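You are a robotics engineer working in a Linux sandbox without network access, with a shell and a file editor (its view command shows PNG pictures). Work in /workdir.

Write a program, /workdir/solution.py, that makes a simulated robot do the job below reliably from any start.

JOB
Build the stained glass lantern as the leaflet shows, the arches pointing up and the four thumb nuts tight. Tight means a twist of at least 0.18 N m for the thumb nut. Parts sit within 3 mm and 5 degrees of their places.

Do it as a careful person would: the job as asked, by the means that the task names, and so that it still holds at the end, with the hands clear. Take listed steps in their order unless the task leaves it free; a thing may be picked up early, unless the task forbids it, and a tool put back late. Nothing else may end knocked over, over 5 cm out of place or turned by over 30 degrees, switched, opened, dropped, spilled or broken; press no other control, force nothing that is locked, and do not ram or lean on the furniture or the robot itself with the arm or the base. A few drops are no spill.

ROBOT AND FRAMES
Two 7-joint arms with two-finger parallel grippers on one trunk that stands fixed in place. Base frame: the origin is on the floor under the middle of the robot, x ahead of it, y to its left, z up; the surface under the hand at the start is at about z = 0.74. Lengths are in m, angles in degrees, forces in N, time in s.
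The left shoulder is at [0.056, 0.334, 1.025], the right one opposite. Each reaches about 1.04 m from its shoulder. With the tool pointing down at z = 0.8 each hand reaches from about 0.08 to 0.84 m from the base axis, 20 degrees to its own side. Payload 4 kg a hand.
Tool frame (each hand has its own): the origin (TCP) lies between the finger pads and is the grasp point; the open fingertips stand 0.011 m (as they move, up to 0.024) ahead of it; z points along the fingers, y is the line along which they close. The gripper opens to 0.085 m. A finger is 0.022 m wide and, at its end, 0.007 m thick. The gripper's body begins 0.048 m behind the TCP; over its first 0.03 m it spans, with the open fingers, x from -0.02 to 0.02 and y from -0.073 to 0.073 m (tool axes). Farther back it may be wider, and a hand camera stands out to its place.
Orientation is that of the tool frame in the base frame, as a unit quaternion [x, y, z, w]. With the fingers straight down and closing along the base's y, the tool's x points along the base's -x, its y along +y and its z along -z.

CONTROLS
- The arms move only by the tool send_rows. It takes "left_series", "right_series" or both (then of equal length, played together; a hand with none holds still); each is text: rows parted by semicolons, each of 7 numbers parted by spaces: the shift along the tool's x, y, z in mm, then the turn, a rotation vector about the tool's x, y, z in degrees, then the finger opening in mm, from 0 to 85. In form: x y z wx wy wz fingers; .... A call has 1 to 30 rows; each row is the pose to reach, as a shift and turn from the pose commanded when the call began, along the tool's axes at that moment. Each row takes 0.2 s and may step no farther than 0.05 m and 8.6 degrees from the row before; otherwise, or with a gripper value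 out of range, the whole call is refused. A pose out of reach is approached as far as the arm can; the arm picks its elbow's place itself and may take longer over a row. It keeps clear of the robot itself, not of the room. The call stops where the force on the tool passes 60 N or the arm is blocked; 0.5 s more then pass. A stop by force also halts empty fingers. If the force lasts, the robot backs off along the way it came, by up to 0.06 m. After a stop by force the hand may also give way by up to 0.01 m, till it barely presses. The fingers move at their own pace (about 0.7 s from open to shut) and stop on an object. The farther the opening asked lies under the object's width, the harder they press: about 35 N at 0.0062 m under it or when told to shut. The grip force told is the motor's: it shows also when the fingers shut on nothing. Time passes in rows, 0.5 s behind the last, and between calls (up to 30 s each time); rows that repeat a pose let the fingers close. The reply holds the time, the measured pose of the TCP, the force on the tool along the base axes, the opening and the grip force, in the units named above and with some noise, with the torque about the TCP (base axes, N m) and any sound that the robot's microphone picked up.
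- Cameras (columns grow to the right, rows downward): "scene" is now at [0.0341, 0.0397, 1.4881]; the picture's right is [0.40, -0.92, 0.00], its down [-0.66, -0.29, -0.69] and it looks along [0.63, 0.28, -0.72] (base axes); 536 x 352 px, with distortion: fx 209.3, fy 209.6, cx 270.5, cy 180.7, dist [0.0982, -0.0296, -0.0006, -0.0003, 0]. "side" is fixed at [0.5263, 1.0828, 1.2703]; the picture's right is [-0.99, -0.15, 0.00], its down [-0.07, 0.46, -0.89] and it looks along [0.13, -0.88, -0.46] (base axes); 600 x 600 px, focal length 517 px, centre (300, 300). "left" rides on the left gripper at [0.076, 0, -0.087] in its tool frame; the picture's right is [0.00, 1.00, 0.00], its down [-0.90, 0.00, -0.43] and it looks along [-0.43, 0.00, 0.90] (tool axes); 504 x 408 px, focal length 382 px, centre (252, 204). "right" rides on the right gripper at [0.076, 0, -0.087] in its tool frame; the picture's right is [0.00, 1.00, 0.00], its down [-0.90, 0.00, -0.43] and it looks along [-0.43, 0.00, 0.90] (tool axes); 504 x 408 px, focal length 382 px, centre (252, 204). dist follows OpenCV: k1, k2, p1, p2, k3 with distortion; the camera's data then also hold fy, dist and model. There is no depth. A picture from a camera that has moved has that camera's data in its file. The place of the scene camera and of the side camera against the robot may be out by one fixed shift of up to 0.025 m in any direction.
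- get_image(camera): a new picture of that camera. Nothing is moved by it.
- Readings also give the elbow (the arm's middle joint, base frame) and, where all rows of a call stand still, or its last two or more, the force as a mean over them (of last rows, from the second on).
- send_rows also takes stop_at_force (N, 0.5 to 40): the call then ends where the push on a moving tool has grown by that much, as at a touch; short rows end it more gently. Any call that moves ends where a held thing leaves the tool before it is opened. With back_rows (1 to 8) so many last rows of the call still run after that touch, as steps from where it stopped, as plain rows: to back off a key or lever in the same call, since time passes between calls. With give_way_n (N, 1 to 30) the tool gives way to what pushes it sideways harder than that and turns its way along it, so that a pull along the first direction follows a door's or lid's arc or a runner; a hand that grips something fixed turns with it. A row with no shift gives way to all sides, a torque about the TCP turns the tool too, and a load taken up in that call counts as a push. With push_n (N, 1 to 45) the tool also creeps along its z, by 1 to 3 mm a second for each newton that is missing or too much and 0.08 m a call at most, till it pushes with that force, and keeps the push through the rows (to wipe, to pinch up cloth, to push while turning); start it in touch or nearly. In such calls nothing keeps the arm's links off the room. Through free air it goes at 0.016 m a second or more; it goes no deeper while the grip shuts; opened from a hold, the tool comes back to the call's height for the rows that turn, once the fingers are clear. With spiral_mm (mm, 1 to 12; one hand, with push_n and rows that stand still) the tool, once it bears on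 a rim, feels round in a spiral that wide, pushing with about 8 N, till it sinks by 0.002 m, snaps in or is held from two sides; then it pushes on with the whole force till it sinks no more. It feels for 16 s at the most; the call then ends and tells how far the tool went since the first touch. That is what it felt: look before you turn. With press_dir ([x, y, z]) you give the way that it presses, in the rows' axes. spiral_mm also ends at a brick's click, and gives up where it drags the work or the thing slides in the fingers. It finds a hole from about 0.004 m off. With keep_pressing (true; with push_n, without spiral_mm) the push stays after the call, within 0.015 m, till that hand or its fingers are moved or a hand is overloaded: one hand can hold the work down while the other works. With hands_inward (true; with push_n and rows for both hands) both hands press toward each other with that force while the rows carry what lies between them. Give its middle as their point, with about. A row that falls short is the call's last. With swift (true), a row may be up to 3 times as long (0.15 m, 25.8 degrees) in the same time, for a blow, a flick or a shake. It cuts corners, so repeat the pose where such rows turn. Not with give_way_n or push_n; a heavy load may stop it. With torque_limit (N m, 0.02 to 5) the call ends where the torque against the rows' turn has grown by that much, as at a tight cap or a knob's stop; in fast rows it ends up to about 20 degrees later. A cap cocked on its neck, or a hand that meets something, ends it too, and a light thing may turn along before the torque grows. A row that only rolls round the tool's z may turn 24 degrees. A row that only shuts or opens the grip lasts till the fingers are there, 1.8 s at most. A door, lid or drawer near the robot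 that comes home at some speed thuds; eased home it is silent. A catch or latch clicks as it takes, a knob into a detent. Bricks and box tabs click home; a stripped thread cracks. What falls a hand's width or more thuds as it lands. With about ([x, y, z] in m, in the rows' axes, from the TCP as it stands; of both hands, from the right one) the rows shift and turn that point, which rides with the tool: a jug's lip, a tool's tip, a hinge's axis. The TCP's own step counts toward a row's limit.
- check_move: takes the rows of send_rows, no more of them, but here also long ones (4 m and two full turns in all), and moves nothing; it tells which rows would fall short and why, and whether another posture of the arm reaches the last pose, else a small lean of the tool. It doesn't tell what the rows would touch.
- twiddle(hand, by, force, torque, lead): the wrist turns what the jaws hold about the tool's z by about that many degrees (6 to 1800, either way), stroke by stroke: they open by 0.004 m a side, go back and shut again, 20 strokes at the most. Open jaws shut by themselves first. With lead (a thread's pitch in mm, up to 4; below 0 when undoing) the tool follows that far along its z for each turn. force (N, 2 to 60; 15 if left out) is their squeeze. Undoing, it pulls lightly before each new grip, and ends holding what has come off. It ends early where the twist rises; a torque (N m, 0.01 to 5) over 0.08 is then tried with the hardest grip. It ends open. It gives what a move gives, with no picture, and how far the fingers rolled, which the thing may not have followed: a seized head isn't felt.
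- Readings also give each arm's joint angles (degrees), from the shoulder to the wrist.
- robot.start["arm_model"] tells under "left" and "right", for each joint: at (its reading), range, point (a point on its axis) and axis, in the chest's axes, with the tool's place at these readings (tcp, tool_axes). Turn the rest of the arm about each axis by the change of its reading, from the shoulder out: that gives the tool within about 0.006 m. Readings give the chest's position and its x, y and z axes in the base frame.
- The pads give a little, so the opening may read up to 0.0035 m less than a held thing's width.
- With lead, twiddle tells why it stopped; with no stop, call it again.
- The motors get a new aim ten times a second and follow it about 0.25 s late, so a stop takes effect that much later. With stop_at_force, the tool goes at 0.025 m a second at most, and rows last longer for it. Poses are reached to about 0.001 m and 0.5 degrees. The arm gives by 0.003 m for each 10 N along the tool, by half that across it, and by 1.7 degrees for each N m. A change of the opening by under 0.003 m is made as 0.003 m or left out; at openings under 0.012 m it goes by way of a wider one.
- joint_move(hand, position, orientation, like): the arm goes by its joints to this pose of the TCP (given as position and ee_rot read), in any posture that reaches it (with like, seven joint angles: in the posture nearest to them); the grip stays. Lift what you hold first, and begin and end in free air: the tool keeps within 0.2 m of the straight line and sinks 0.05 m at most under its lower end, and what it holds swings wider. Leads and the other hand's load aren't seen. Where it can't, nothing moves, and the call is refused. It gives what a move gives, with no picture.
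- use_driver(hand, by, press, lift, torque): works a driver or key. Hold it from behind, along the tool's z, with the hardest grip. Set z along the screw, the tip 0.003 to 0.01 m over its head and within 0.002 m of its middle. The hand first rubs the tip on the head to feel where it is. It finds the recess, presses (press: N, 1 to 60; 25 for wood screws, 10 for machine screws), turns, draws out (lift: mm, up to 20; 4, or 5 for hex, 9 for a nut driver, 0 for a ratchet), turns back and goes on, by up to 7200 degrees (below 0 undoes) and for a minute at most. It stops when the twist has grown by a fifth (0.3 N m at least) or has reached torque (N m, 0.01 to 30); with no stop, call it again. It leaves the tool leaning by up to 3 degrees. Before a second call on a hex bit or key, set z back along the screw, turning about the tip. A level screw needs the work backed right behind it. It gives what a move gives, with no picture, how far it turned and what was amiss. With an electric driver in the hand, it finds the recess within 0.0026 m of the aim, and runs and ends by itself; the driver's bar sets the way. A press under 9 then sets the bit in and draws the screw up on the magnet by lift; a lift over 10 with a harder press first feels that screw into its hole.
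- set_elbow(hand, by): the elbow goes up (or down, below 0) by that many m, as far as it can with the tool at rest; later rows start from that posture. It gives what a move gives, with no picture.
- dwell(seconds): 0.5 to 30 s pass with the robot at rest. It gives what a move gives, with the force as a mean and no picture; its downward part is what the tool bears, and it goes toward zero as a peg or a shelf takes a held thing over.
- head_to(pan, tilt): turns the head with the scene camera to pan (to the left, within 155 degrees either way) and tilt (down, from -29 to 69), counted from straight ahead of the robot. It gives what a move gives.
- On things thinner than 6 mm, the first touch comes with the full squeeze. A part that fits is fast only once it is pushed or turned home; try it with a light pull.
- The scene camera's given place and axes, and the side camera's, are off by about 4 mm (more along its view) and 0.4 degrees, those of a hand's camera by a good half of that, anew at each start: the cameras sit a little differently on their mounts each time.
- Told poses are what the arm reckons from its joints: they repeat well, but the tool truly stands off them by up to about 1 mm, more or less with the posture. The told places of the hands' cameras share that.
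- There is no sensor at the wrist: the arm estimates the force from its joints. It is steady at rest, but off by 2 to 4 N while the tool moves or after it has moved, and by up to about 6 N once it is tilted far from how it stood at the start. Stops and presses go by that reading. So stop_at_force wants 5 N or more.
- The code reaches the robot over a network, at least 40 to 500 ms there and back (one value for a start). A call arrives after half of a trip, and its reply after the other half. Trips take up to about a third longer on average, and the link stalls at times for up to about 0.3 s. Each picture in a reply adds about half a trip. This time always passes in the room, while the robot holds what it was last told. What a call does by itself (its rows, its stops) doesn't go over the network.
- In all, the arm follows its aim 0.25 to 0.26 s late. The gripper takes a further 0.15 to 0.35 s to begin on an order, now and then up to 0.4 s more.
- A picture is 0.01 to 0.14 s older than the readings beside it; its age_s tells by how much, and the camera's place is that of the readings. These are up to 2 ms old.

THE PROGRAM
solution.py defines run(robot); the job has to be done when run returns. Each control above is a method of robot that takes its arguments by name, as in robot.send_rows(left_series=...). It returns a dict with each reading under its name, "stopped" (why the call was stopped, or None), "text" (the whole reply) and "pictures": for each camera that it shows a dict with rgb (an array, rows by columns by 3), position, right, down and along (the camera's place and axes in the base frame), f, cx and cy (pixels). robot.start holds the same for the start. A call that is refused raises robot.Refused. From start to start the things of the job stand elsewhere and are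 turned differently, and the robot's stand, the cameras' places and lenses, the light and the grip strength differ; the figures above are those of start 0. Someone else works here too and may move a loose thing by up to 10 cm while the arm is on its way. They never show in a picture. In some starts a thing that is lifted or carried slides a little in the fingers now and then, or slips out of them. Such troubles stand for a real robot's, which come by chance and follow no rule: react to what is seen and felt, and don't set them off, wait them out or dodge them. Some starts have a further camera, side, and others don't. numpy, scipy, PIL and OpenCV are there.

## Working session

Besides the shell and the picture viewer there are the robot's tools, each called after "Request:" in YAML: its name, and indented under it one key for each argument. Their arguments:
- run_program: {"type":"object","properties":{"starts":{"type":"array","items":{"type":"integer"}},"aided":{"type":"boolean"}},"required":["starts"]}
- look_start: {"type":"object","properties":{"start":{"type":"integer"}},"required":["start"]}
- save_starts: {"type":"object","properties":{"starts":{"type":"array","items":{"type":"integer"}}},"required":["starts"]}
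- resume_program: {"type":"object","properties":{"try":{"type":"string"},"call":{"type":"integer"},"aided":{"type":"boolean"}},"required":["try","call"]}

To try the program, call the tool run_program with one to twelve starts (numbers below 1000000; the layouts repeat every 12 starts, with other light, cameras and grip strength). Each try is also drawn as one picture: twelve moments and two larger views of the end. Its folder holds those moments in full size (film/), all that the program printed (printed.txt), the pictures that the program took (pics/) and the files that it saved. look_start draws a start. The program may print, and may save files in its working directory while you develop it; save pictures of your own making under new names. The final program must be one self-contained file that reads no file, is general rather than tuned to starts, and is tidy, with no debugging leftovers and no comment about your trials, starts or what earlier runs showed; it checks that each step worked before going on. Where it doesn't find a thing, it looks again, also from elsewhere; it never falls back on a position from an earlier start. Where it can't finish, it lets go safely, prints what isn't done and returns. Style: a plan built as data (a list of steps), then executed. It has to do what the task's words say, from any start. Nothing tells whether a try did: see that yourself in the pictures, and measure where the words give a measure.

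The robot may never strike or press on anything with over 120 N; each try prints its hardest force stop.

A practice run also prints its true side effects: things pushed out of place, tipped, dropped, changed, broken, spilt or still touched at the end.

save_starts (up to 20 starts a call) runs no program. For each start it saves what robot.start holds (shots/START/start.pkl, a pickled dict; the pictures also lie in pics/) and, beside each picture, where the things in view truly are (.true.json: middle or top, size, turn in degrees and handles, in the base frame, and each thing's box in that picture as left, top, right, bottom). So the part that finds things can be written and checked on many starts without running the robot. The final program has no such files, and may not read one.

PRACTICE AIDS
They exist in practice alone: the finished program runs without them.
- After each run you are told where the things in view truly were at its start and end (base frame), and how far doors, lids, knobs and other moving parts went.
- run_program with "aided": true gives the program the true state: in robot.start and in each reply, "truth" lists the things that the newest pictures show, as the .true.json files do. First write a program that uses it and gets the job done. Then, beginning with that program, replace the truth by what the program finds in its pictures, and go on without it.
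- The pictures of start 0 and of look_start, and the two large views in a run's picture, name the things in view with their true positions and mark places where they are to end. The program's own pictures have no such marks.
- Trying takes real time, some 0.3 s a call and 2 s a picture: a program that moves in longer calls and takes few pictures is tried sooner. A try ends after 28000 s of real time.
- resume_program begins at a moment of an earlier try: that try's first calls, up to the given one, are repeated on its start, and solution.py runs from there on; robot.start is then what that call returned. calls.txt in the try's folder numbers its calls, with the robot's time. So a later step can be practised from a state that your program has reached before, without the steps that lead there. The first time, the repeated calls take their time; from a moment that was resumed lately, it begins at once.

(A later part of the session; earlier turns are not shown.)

```bash
cd /workdir && cat runs/019_start62/log.txt | sed 's/(left hand): the torque grew.*//' | cut -c1-260
```

```text
probe t 770 yaw -140.2 j7 137.0 Tz 0.27 F [-2.3, -1.7, 0.4] gap 25.1 grip 20.2 z 895.2 (115.0, 0.882) 
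probe t 781 yaw -132.8 j7 132.2 Tz 0.28 F [-1.9, 0.2, 0.4] gap 25.8 grip 19.5 z 895.5 (-10.0, 0.881) 
probe t 788 yaw 62.1 j7 -38.9 Tz 0.29 F [2.1, 0.9, 0.1] gap 25.1 grip 20.0 z 895.6 (-10.0, 0.881) stopped in row 4 
firm t 793 yaw 62.3 j7 -38.8 Tz 0.25 F [-0.4, -0.5, -0.1] gap 25.1 grip 19.5 z 895.2 (-10.0, 0.881) stopped in row 9 
probe t 797 yaw 64.3 j7 -39.9 Tz -0.05 F [0.2, -1.7, -0.9] gap 25.1 grip 19.5 z 895.4 (-10.0, 0.881) stopped in row 4 
firm t 804 yaw 61.3 j7 -36.5 Tz 0.11 F [0.8, -1.1, -1.0] gap 25.1 grip 19.7 z 895.1 (-10.0, 0.881) stopped in row 14 
undo t 811 yaw -151.8 j7 -175.4 Tz 0.07 F [5.3, -5.6, -1.1] gap 25.5 grip 19.5 z 895.3 (-10.0, 0.881) 
probe t 824 yaw 8.0 j7 15.1 Tz 0.22 F [1.8, -6.0, -0.7] gap 25.5 grip 20.1 z 894.9 (-11.0, 0.881) 
probe t 829 yaw 59.7 j7 -32.9 Tz 0.09 F [0.5, -2.3, 0.2] gap 25.5 grip 20.3 z 895.2 (-11.0, 0.881) stopped in row 4 
firm t 834 yaw 58.0 j7 -31.2 Tz 0.30 F [1.0, -0.4, -1.0] gap 25.5 grip 20.0 z 895.5 (-11.0, 0.881) stopped in row 7 
probe t 837 yaw 57.4 j7 -30.1 Tz 0.17 F [-0.3, -0.8, -0.2] gap 25.5 grip 19.6 z 895.4 (-11.0, 0.881) stopped in row 5 
firm t 847 yaw 19.3 j7 6.3 Tz 0.25 F [2.9, -3.8, -0.1] gap 25.8 grip 20.0 z 895.8 (-11.0, 0.881) 
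undo t 855 yaw -151.1 j7 -175.7 Tz 0.24 F [7.6, -5.7, -0.7] gap 25.5 grip 20.1 z 896.3 (-11.0, 0.881) 
probe t 862 yaw -153.9 j7 -172.8 Tz 0.13 F [-1.4, -0.9, -0.1] gap 25.5 grip 19.9 z 895.8 (-11.0, 0.881) stopped in row 3 
firm t 873 yaw 153.2 j7 -122.6 Tz 0.39 F [-0.5, -5.6, 1.1] gap 25.1 grip 19.7 z 895.9 (-11.0, 0.881) 
probe t 878 yaw -151.1 j7 -175.2 Tz 0.30 F [-1.0, -2.7, -0.3] gap 25.5 grip 19.9 z 896.2 (-11.0, 0.881) stopped in row 3 
firm t 888 yaw 153.4 j7 -122.6 Tz 0.40 F [-1.4, -7.5, 0.7] gap 25.1 grip 19.2 z 895.6 (-12.0, 0.881) 
undo t 894 yaw -150.1 j7 -175.7 Tz 0.21 F [5.9, -3.5, 0.7] gap 25.5 grip 19.8 z 896.6 (-12.0, 0.881) 
probe t 908 yaw 9.9 j7 16.3 Tz 0.26 F [3.3, -4.7, -0.6] gap 25.5 grip 19.7 z 896.4 (-12.0, 0.881) 
probe t 913 yaw 63.2 j7 -33.9 Tz 0.23 F [0.6, -2.1, -0.8] gap 25.1 grip 19.8 z 896.3 (-12.0, 0.881) stopped in row 3 
firm t 917 yaw 59.1 j7 -30.0 Tz 0.29 F [-0.2, -1.2, -0.2] gap 25.5 grip 20.0 z 896.5 (-12.0, 0.881) stopped in row 7 
probe t 922 yaw 63.3 j7 -33.9 Tz 0.20 F [0.9, -0.8, -0.3] gap 25.1 grip 20.0 z 896.5 (-12.0, 0.881) stopped in row 3 
firm t 933 yaw 26.7 j7 0.6 Tz 0.17 F [-0.8, -2.0, -0.6] gap 25.5 grip 19.7 z 897.0 (-12.0, 0.881) stopped in row 27 
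undo t 938 yaw 69.9 j7 -40.5 Tz 0.11 F [-4.7, 2.2, 1.3] gap 25.5 grip 19.7 z 897.1 (-12.0, 0.881) 
curve 68.1 0.17 66.2 0.10 64.3 0.30 62.4 0.28 60.5 0.31 58.6 0.56 56.5 0.37 54.5 0.34 52.6 0.33 50.5 0.28 48.2 0.19 46.3 0.20 44.4 0.24 42.0 0.32 40.2 0.28 38.2 0.16 35.9 0.15 | (-12.0, 0.881)
undo t 954 yaw 69.7 j7 -40.1 Tz 0.02 F [-3.8, 2.3, -0.9] gap 25.5 grip 19.3 z 897.2 (-12.0, 0.881) 
curve 68.3 0.21 65.9 0.06 64.2 0.04 62.6 0.39 60.5 0.35 58.6 0.35 56.9 0.32 54.5 0.32 52.2 0.37 50.7 0.26 48.3 0.26 46.3 0.25 44.7 0.23 42.1 0.34 40.2 0.13 37.8 0.35 36.2 0.20 | (-12.0, 0.881)
undo t 970 yaw 69.6 j7 -40.2 Tz 0.01 F [-5.2, 2.1, -0.6] gap 25.5 grip 19.8 z 896.9 (-12.0, 0.881) 
curve 68.4 0.14 66.3 0.17 64.3 0.12 62.4 0.33 60.4 0.31 58.4 0.36 56.5 0.44 54.7 0.32 52.7 0.40 50.3 0.34 48.2 0.38 46.4 0.38 44.1 0.25 42.3 0.25 40.1 0.17 37.7 0.29 35.8 0.26 | (-12.0, 0.881)
undo t 987 yaw 69.6 j7 -40.3 Tz -0.07 F [-4.6, 1.6, 0.6] gap 25.5 grip 19.4 z 896.9 (-12.0, 0.881) 
curve 68.1 0.15 66.3 0.17 64.2 0.11 62.3 0.38 60.5 0.28 58.6 0.25 56.5 0.46 54.7 0.33 52.7 0.30 50.4 0.33 48.2 0.25 46.4 0.29 44.1 0.34 42.1 0.23 40.1 0.33 38.0 0.40 36.1 0.10 | (-12.0, 0.881)
undo t 1003 yaw 70.0 j7 -40.5 Tz -0.01 F [-5.2, 1.4, 1.0] gap 25.5 grip 19.9 z 896.8 (-12.0, 0.881) 
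curve 68.2 0.12 66.2 0.20 64.2 0.27 62.5 0.42 60.6 0.26 58.6 0.30 56.4 0.50 54.7 0.43 52.4 0.27 50.4 0.32 48.4 0.30 46.2 0.40 44.3 0.35 42.0 0.16 39.9 0.34 37.9 0.14 36.0 0.09 | (-12.0, 0.881)
undo t 1019 yaw 69.8 j7 -40.2 Tz -0.08 F [-4.5, 0.9, 0.0] gap 25.5 grip 19.7 z 896.9 (-12.0, 0.881) 
curve 68.1 0.23 66.2 0.15 64.3 0.12 62.4 0.28 60.6 0.32 58.6 0.25 56.4 0.34 54.7 0.39 52.4 0.34 50.4 0.48 48.1 0.43 45.9 0.20 44.0 0.21 42.3 0.28 40.2 0.19 37.7 0.15 35.9 0.19 | (-12.0, 0.881)
undo t 1035 yaw 69.8 j7 -40.2 Tz -0.06 F [-4.8, 0.6, 0.2] gap 25.5 grip 19.4 z 896.6 (-12.0, 0.881) 
curve 68.1 0.08 66.1 0.20 64.2 0.18 62.4 0.31 60.6 0.38 58.4 0.34 56.4 0.45 54.7 0.41 52.4 0.35 50.4 0.43 48.5 0.18 46.5 0.35 44.3 0.17 42.2 0.33 39.9 0.18 38.0 0.14 35.9 0.10 | (-12.0, 0.881)
undo t 1052 yaw 69.9 j7 -40.4 Tz 0.01 F [-4.1, 1.4, 0.0] gap 25.5 grip 20.3 z 896.9 (-12.0, 0.881) 
curve 68.2 0.24 66.2 0.17 64.4 0.31 62.4 0.42 60.7 0.38 58.7 0.39 56.6 0.35 54.7 0.34 52.5 0.48 50.3 0.28 48.7 0.31 46.2 0.24 44.2 0.37 42.1 0.22 39.8 0.22 38.1 0.24 35.9 0.07 | (-12.0, 0.881)
undo t 1068 yaw 69.6 j7 -40.2 Tz 0.18 F [-3.8, 1.3, 0.1] gap 25.5 grip 19.9 z 896.6 (-12.0, 0.881) 
```

```bash
cd /workdir && ls && wc -l src/*.py && cat build.sh && cat src/a_head.py src/b_shapes.py
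```

```text
build.sh
dev
pics
runs
shots
solution.py
src
src_013
src_014
start0
tr.py
v
   98 src/a_head.py
  230 src/b_shapes.py
  418 src/c_vision.py
  182 src/d_arm.py
  188 src/e_bench.py
  237 src/e_holds.py
  469 src/f_skills.py
   64 src/g_plan.py
 1886 total
#!/bin/sh
cd /workdir
if [ "$1" = final ]; then cat src/*.py > solution.py; else cat src/*.py dev/hook.py > solution.py; fi
python3 -c "import ast;ast.parse(open('solution.py').read())" && wc -l solution.py
"""Build the stained glass lantern with two arms, guided by the hand cameras.

Lengths are in mm and angles in degrees. A pose is a 4 x 4 matrix in the base frame of the robot.
Every part has its origin in the middle of its underside, with z up.
"""

import heapq
import itertools
from dataclasses import dataclass, field, replace
from functools import cached_property, lru_cache

import cv2
import numpy as np
from scipy.optimize import linear_sum_assignment
from scipy.spatial import ConvexHull, cKDTree
from scipy.spatial.transform import Rotation


class Trouble(Exception):
    """A step did not work out; it may be tried again."""


class DeadEnd(Trouble):
    """A step cannot be done."""


# ---------------------------------------------------------------- poses

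UP = np.array([0.0, 0.0, 1.0])
DOWNWARD = np.diag([-1.0, 1.0, -1.0, 1.0])


def shift(x=0.0, y=0.0, z=0.0):
    pose = np.eye(4)
    pose[:3, 3] = x, y, z
    return pose


def turn(x=0.0, y=0.0, z=0.0):
    """The turn by a rotation vector."""
    pose = np.eye(4)
    pose[:3, :3] = Rotation.from_rotvec([x, y, z], degrees=True).as_matrix()
    return pose


def placed(x, y, z, yaw=0.0):
    return shift(x, y, z) @ turn(z=yaw)


def inverse(pose):
    return np.linalg.inv(pose)


def moved(pose, points):
    return np.asarray(points, float) @ pose[:3, :3].T + pose[:3, 3]


def turn_of(pose):
    return Rotation.from_matrix(pose[:3, :3]).as_rotvec(degrees=True)


def turned_about(pose, pivot, rotation):
    return shift(*pivot) @ turn(*rotation) @ shift(*-np.asarray(pivot)) @ pose


def heading(vector):
    return np.degrees(np.arctan2(vector[1], vector[0]))


def wrapped(angle, period=360.0):
    return (angle + period / 2) % period - period / 2


def norm(vector):
    return float(np.linalg.norm(vector))


def unit(vectors):
    return vectors / (np.linalg.norm(vectors, axis=-1, keepdims=True) + 1e-9)


def angle_between(one, other):
    return float(np.degrees(np.arctan2(norm(np.cross(one, other)), np.dot(one, other))))


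def swing_and_yaw(pose):
    """Splits a pose into the lean of its z axis from upright (a rotation vector) and a yaw."""
    swing = unit(np.cross(UP, pose[:3, 2])) * lean_of(pose)
    return swing, heading((turn(*-swing) @ pose)[:3, 0])


def lean_of(pose):
    return float(np.degrees(np.arctan2(np.hypot(*pose[:2, 2]), pose[2, 2])))


def tool_pose(place, yaw, tilt=0.0):
    """The hand points down, its camera looks toward yaw; tilt swings the fingertips that way."""
    return placed(*place, yaw) @ turn(y=-tilt) @ DOWNWARD


# ---------------------------------------------------------------- shapes

class Shape:
    """Sharp edges (rows of point and direction), cones, whose outline depends on the eye, and convex lumps."""

    def __init__(self, edges=(), cones=(), lumps=()):
        self.edges = np.vstack([np.empty((0, 6)), *edges])
        self.cones, self.lumps = list(cones), list(lumps)

    def __add__(self, other):
        return Shape([self.edges, other.edges], self.cones + other.cones, self.lumps + other.lumps)

    @cached_property
    def solids(self):
        return [hull(lump) for lump in self.lumps]

    @cached_property
    def corners(self):
        return np.vstack(self.lumps)

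    @cached_property
    def skin(self):
        """Points all over the surface."""
        points = [self.corners, self.edges[:, :3]]
        for triangle in (lump[corners] for lump in self.lumps for corners in ConvexHull(lump).simplices):
            count = int(np.ptp(triangle, axis=0).max() / 3) + 1
            i, j = np.triu_indices(count + 1)
            points.append(np.column_stack([i, j - i, count - j]) @ triangle / count)
        points = np.vstack(points)
        return points[np.unique(np.round(points / 4), axis=0, return_index=True)[1]]

    def outline(self, eye):
        edges = [self.edges]
        for x, y, z0, r0, z1, r1 in self.cones:
            width = (r0 + (r1 - r0) * (eye[2] - z0) / (z1 - z0)) / max(np.hypot(eye[0] - x, eye[1] - y), 1e-6)
            if abs(width) < 1:
                for angle in np.arctan2(eye[1] - y, eye[0] - x) + np.arccos(width) * np.array([1, -1]):
                    c, s = np.cos(angle), np.sin(angle)
                    edges.append(line_edge((x + r0 * c, y + r0 * s, z0), (x + r1 * c, y + r1 * s, z1)))
        return np.vstack(edges)


def line_edge(start, end, spacing=2.5):
    way = np.subtract(end, start, dtype=float)
    count = max(round(norm(way) / spacing), 1)
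    shares = (np.arange(count)[:, None] + 0.5) / count
    return np.hstack([start + shares * way, np.tile(way / norm(way), (count, 1))])


def circle_edge(x, y, z, radius):
    angles = np.linspace(0, 2 * np.pi, max(round(2.5 * radius), 14), endpoint=False)
    c, s = np.cos(angles), np.sin(angles)
    return np.column_stack([x + radius * c, y + radius * s, z + 0 * c, -s, c, 0 * c])


def loop_edge(corners, z, spacing=2.5):
    return np.vstack([line_edge((*a, z), (*b, z), spacing) for a, b in zip(corners, corners[1:] + corners[:1])])


def rectangle(half_x, half_y, x=0.0, y=0.0):
    return [(x - half_x, y - half_y), (x + half_x, y - half_y), (x + half_x, y + half_y), (x - half_x, y + half_y)]


def hull(points):
    """The convex solid round the points, as planes whose normals point out."""
    return np.unique(ConvexHull(points).equations.round(5), axis=0)


def block(corners, z0, z1):
    edges = [loop_edge(corners, z0), loop_edge(corners, z1)] + [line_edge((*c, z0), (*c, z1)) for c in corners]
    return Shape(edges, lumps=[np.array([(*corner, z) for corner in corners for z in (z0, z1)], float)])


def lathe(profile, x=0.0, y=0.0, smooth=()):
    """A round body from its profile, a list of (height, radius); at the smooth heights it shows no edge."""
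    cones = [(x, y, z0, r0, z1, r1) for (z0, r0), (z1, r1) in zip(profile, profile[1:]) if z1 > z0]
    rim = circle_edge(0, 0, 0, 8)[:, :3] / 8
    lumps = [np.vstack([rim * r0 + (x, y, z0), rim * r1 + (x, y, z1)]) for _, _, z0, r0, z1, r1 in cones]
    return Shape([circle_edge(x, y, z, r) for z, r in profile if r > 1.5 and z not in smooth], cones, lumps)


TABLE = 740.0
PLATE_TOP, ROD_TOP, ROD_SPACING = 18.0, 135.0, 46.0
POST_LENGTH, POCKET_DEPTH, PANE_HEIGHT, CROWN_THICKNESS, COLLAR_TOP = 110.0, 5.0, 104.0, 4.0, 18.0
POST_FOOT = PLATE_TOP - POCKET_DEPTH
POST_TOP = POST_FOOT + POST_LENGTH
CROWN_TOP = POST_TOP + CROWN_THICKNESS
CORNERS = rectangle(ROD_SPACING, ROD_SPACING)
WINDOW = [(-21, 13), (21, 13), (21, 62), (19, 72), (15, 80), (0, 92), (-15, 80), (-19, 72), (-21, 62)]
DIAMOND = [(0, 30.5), (13, 50.5), (0, 70.5), (-13, 50.5)]
PANE_COLOURS = {"red pane": (2, -1, -1), "yellow pane": (1, 0.5, -1.5),
                "green pane": (-0.7, 1.7, -1), "blue pane": (-1, -0.6, 1.6)}
PANE_LEADS = np.vstack([loop_edge(WINDOW, 0), loop_edge(DIAMOND, 0)])[:, [0, 2, 1, 3, 5, 4]]


def base_shape():
    shape = block(rectangle(67, 67), 4, PLATE_TOP)
    shape += Shape([circle_edge(0, 0, PLATE_TOP + 8.5, radius) for radius in (21.6, 23.6)])
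    for x, y in CORNERS:
        rod = lathe([(PLATE_TOP + 3, 3), (ROD_TOP - 2, 3)], x, y)
        shape += Shape([circle_edge(x, y, ROD_TOP, 2), loop_edge(rectangle(11.4, 11.4, x, y), PLATE_TOP)],
                       rod.cones, rod.lumps)
    return shape


def post_shape():
    side = np.array([(10, -10), (10, -2.8), (5.75, -2.8), (5.75, 2.8), (10, 2.8)])
    section = [tuple(corner) for yaw in range(0, 360, 90) for corner in side @ turn(z=-yaw)[:2, :2]]
    edges = [loop_edge(section, POST_LENGTH, 1.5), loop_edge(section, 0), circle_edge(0, 0, POST_LENGTH, 3.75)]
    edges += [line_edge((*corner, 0), (*corner, POST_LENGTH)) for corner in section if max(np.abs(corner)) > 9]
    return Shape(edges, lumps=block(rectangle(10, 10), 0, POST_LENGTH).lumps)


def pane_shape():
    corners = rectangle(39.25, 2)
    ends = [line_edge((x, -1, z), (x, 1, z), 0.15) for x in (-39.25, 39.25) for z in (0, PANE_HEIGHT)]
    return block(corners, 0, PANE_HEIGHT) + Shape(ends)


def crown_shape():
    holes = [circle_edge(x, y, CROWN_THICKNESS, 3.75) for x, y in CORNERS] + [circle_edge(0, 0, COLLAR_TOP - 2, 25)]
    return (block(rectangle(60, 60), 0, CROWN_THICKNESS) + lathe([(CROWN_THICKNESS, 28), (COLLAR_TOP, 28)])
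            + Shape(holes))


@dataclass(frozen=True, eq=False)
class Kind:
    """What is known of a kind of thing before it is seen."""
    name: str
    shape: Shape
    period: float               # the turn after which it looks the same; 0 for round things
    width: float = 0.0          # between the fingers, gripped from above
    tip_height: float = 0.0     # of the fingertips in that grip
    grip_period: float = 15.0
    leans: tuple = (0,)         # by how much it may be leaned in its slot
    lies_at: float = 90.0       # its lean when it has fallen over
    rises_from: float = 0.0     # the lean from which it rocks back upright
    slots: tuple = ()           # the kind and place of each thing that it carries in the kit


POST = Kind("post", post_shape(), 90, 20, POST_LENGTH - 38, 90)
PANE = Kind("pane", pane_shape(), 180, 4, PANE_HEIGHT - 36, 180, (0, -2.5, 2.5))
CROWN = Kind("crown plate", crown_shape(), 90, 56, CROWN_THICKNESS + 2)
CANDLE = Kind("candle", lathe([(0, 19), (48.5, 19.1)]), 0, 38, 16, rises_from=12)
NUT = Kind("thumb nut", lathe([(0, 12.55), (12, 12.55), (12, 7.9), (16, 4), (20, 6.2), (29.5, 0.7)]), 0, 25.4, 2.5,
           lies_at=123, rises_from=36)
ROOF = Kind("roof", lathe([(0, 24.4), (8, 24.4), (8, 36.1), (10.35, 36.1), (48, 4.5), (52, 4.5), (54.8, 9.25),
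                           (66, 9.25), (70.85, 5.1)], smooth=(66,)), 0, 18, 46, lies_at=116, rises_from=28)
BASE = Kind("base", base_shape(), 90, 48, PLATE_TOP + 2, 90)
HOLDER = Kind("post holder", block(rectangle(55, 55), 0, 20), 90,
              slots=[(POST, shift(x, y, 6)) for x, y in rectangle(33, 33)])
RACK = Kind("pane rack", block(rectangle(52, 95), 0, 22), 180,
            slots=[(PANE, shift(0, y, 6)) for y in (-78, -26, 26, 78)])


def tip_lead(gap):
    """How far the fingertips stand ahead of the TCP."""
    return np.sqrt(57.15 ** 2 - (gap / 2 - 5.4) ** 2) - 32.5


@lru_cache(maxsize=64)
def hand_shape(gap):
    """The hand in the tool frame; its first five lumps are the fingers and the palm."""
    def box(xs, ys, zs):
        return np.array(list(itertools.product(xs, ys, zs)), float)

    tip, inner, knuckle = tip_lead(gap), gap / 2, 65 + gap / 10
    finger = [np.vstack([box((-11, 11), (inner, inner + 7.5), (tip, tip - 38)),
                         box((-11, 11), (inner + 13,), (tip - 20, tip - 38))]),
              np.vstack([box((-14, 14), (inner + 1, inner + 26), (tip - 38,)),
                         box((-20, 20), (inner + 4, inner + 30), (tip - 48,)),
                         box((-20, 20), (6, knuckle), (-58, -90))])]
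    body = [box((-30, 28), (-38, 38), (-52, -75)), box((-54, 45), (-39, 39), (-75, -300)),
            box((60, 98), (-24, 24), (-78, -116)), box((40, 85), (-47, 47), (-116, -155))]
    return Shape(lumps=finger + [lump * (1, -1, 1) for lump in finger] + body)


@dataclass(eq=False)
class Thing:
    kind: Kind
    pose: np.ndarray
    name: str = ""
    riders: list = field(default_factory=list)

    @property
    def place(self):
        return self.pose[:3, 3]

    @property
    def middle(self):
        return moved(self.pose, self.kind.shape.corners[:, 2].max() / 2 * UP)

    @property
    def lowest(self):
        return moved(self.pose, self.kind.shape.corners)[:, 2].min()

    @property
    def pieces(self):
        return [self, *self.riders]

    def move_to(self, pose):
        change = pose @ inverse(self.pose)
        for piece in self.pieces:
            piece.pose = change @ piece.pose

    def edges(self, eye):
        local = self.kind.shape.outline(moved(inverse(self.pose), eye))
        return np.hstack([moved(self.pose, local[:, :3]), local[:, 3:] @ self.pose[:3, :3].T])

    def points(self):
        """Points all over the thing and what rides on it."""
        return np.vstack([moved(piece.pose, piece.kind.shape.skin) for piece in self.pieces])

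    def solids(self, margin=0.0):
        return [planes @ inverse(self.pose) - (0, 0, 0, margin) for planes in self.kind.shape.solids]


def alike(kind, pose, other, distance, angle):
    """Whether two poses of a thing agree, but for turns that leave it looking the same."""
    error, middle = inverse(other) @ pose, Thing(kind, np.eye(4)).middle
    spin = wrapped(swing_and_yaw(error)[1], kind.period) if kind.period else 0
    return norm(moved(error, middle) - middle) < distance and max(lean_of(error), abs(spin)) < angle


def new_thing(kind):
    """A thing as it comes in the kit, standing at the origin of the table."""
    pose = shift(z=TABLE)
    return Thing(kind, pose, kind.name, [Thing(rider, pose @ slot, rider.name) for rider, slot in kind.slots])
```

```bash
cd /workdir && cat src/d_arm.py
```

```text
# ---------------------------------------------------------------- the arms

HAND_CAMERA = (76, 0, -87)


class Arm:
    """One arm with its gripper and hand camera."""

    def __init__(self, rig, name):
        self.rig, self.name = rig, name
        start = rig.robot.start
        model = start["arm_model"][name]
        joints = np.array(model["point"]) * 1000
        self.shoulder = joints[1] @ np.array(start["chest axes"]) + np.array(start["chest position"]) * 1000
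        self.upper_arm, self.forearm = norm(joints[3] - joints[1]), norm(joints[5] - joints[3])
        self.hand_length = norm(np.array(model["tcp"]) * 1000 - joints[5])
        self.roll_sign = np.sign(np.dot(model["axis"][6], model["tool_axes"][2]))
        self.side = np.sign(self.shoulder[1])
        self.offset, camera = np.zeros(3), camera_pose(start["pictures"][name])
        self.offset = camera[:3, 3] - moved(self.pose, HAND_CAMERA)
        self.mount, self.mount_error = inverse(self.pose) @ camera, np.eye(4)
        self.aim, self.opening = self.pose, 85.0
        self.calibrated = False
        self.load, self.hold, self.grip = None, None, None

    def reading(self, what):
        return np.array(self.rig.reading[f"{self.name}_{what}"], float)

    @property
    def pose(self):
        """The pose of the tool, shifted so that it agrees with the told place of the camera."""
        pose = shift(*self.reading("position") * 1000 + self.offset)
        pose[:3, :3] = Rotation.from_quat(self.reading("ee_rot")).as_matrix()
        return pose

    @property
    def gap(self):
        return round(float(self.reading("finger_gap")) * 1000, 1)

    def wrist(self, pose):
        return pose[:3, 3] - self.hand_length * pose[:3, 2]

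    def spare_reach(self, pose):
        return self.upper_arm + self.forearm - norm(self.wrist(pose) - self.shoulder)

    def distance(self, places):
        return np.linalg.norm(np.asarray(places)[..., :2] - self.shoulder[:2], axis=-1)

    def bearing(self, place):
        return heading(np.asarray(place)[:2] - self.shoulder[:2])

    def roll(self, pose):
        """About how far the last joint stands from the middle of its range in this pose."""
        return wrapped(swing_and_yaw(pose @ DOWNWARD)[1] - self.bearing(self.wrist(pose)) - 180)

    def bend(self, pose):
        """About how far the wrist is bent in this pose, with the elbow up."""
        way = self.wrist(pose) - self.shoulder
        cosine = np.clip((norm(way) ** 2 + self.forearm ** 2 - self.upper_arm ** 2) / (2 * norm(way) * self.forearm), -1, 1)
        below = unit(np.cross(way, np.cross(way, UP)))
        return angle_between(cosine * unit(way) + np.sqrt(1 - cosine ** 2) * below, pose[:3, 2])

    def within_reach(self, pose, spare=12.0):
        """The pose, leaned toward the shoulder as far as is needed to reach it."""
        axis = np.cross(pose[:3, 3] - self.shoulder, UP)
        for lean in np.arange(0, 60, 0.5):
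            leaned = turned_about(pose, pose[:3, 3], axis / norm(axis) * lean)
            if self.spare_reach(leaned) >= spare:
                break
        return leaned

    def line(self, start, goal, step=45.0, swing_step=6.5, start_roll=None):
        """Poses along a straight line; the hand turns the way round that its last joint allows."""
        (swing0, yaw0), (swing1, _) = swing_and_yaw(start @ DOWNWARD), swing_and_yaw(goal @ DOWNWARD)
        roll0 = self.roll(start)
        if start_roll is not None:
            roll0 = start_roll + wrapped(roll0 - start_roll)
        yaw_change = self.roll(goal) - roll0 + wrapped(self.bearing(self.wrist(goal)) - self.bearing(self.wrist(start)))
        way = goal[:3, 3] - start[:3, 3]
        count = int(np.ceil(max(norm(way) / step, (abs(yaw_change) + norm(swing1 - swing0)) / swing_step, 1)))
        return [shift(*start[:3, 3] + t * way) @ turn(*swing0 + t * (swing1 - swing0)) @ turn(z=yaw0 + t * yaw_change)
                @ DOWNWARD for t in np.arange(1, count + 1) / count]

    def route(self, goals, **pace):
        """Poses from the present aim through all the goals."""
        poses, last = [], self.aim
        roll = -self.roll_sign * self.reading("joint angles")[6]
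        for goal in goals:
            poses += self.line(last, goal, start_roll=roll, **pace)
            last, roll = goal, None
        return poses

    def go(self, *goals, step=40.0, **options):
        """Moves straight through the goals, expecting to meet nothing."""
        poses = [self.within_reach(pose, 2.0) for pose in self.route(goals, step=step)]
        stopped = self.rig.play({self: poses + poses[-1:] * 2}, **options)
        if stopped:
            raise Trouble(f"the {self.name} arm was stopped: {stopped}")

    def creep(self, *goals):
        self.go(*goals, step=20.0, stop_at_force=12)

    def lower(self, depth, step=1.2, force=7.0):
        """Goes down by depth, or till something is met. Tells how far it went."""
        goal, start = shift(z=-depth) @ self.aim, self.pose[2, 3]
        self.rig.play({self: self.route([goal, goal], step=step)}, free=False, stop_at_force=force)
        self.check_load()
        return start - self.pose[2, 3]

    def feel_for_hole(self):
        """Presses the load down lightly and moves it round in a spiral till it sinks. Tells how far it sank."""
        start = self.pose[2, 3]
        self.rig.play({self: [self.aim] * 3}, free=False, push_n=9, spiral_mm=3, press_dir=list(-self.aim[2, :3]))
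        self.aim = self.pose
        self.check_load()
        return start - self.pose[2, 3]

    def holds(self):
        return abs(self.gap - self.hold.width) < min(3.5, 0.5 * self.hold.width)

    def check_load(self):
        if self.load and not self.holds():
            raise Trouble(f"the {self.load.name} is not between the fingers")

    def set_opening(self, opening):
        self.opening = opening
        self.rig.play({self: [self.aim]}, free=False)

    def look(self):
        view = View(self.rig.robot.get_image(camera=self.name)["pictures"][self.name], self)
        if self.load:
            self.load.move_to(view.tool @ inverse(self.grip))
        return view


class Rig:
    """The robot: its two arms and their latest readings."""

    def __init__(self, robot):
        self.robot, self.reading = robot, robot.start
        self.arms = [Arm(self, "left"), Arm(self, "right")]

    def other(self, arm):
        return self.arms[1 - self.arms.index(arm)]

    def call(self, control, **arguments):
        try:
            self.reading = getattr(self.robot, control)(**arguments)
        except self.robot.Refused as refusal:
            raise Trouble(f"the robot refused a move: {refusal}") from refusal
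        return self.reading["stopped"]

    def play(self, routes, free=True, **options):
        """Plays a list of poses for one arm or each. Free moves end in free air, where a reading tells the aim."""
        count = max(len(poses) for poses in routes.values())
        routes = {arm: poses + poses[-1:] * (count - len(poses)) for arm, poses in routes.items()}
        for first in range(0, count, 30):
            series = {f"{arm.name}_series": self.rows(arm, poses[first:first + 30]) for arm, poses in routes.items()}
            stopped = self.call("send_rows", **series, **options)
            for arm, poses in routes.items():
                arm.aim = arm.pose if stopped else poses[first:first + 30][-1]
            if stopped:
                return stopped
        if free:
            for arm in routes:
                error = inverse(arm.aim) @ arm.pose
                share = 0.35 if norm(error[:3, 3]) < 1.5 and norm(turn_of(error)) < 1.0 else 1.0
                arm.aim = arm.aim @ shift(*error[:3, 3] * share) @ turn(*turn_of(error) * share)
        return None

    @staticmethod
    def rows(arm, poses):
        steps = [inverse(arm.aim) @ pose for pose in poses]
        turns = [turn_of(step) for step in steps]
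        for i in range(1, len(turns)):
            other_way = turns[i] * (1 - 360 / max(norm(turns[i]), 1e-9))
            if norm(other_way - turns[i - 1]) < norm(turns[i] - turns[i - 1]):
                turns[i] = other_way
        return ";".join(" ".join(f"{value:.3f}" for value in (*step[:3, 3], *rotation, arm.opening))
                        for step, rotation in zip(steps, turns))
```

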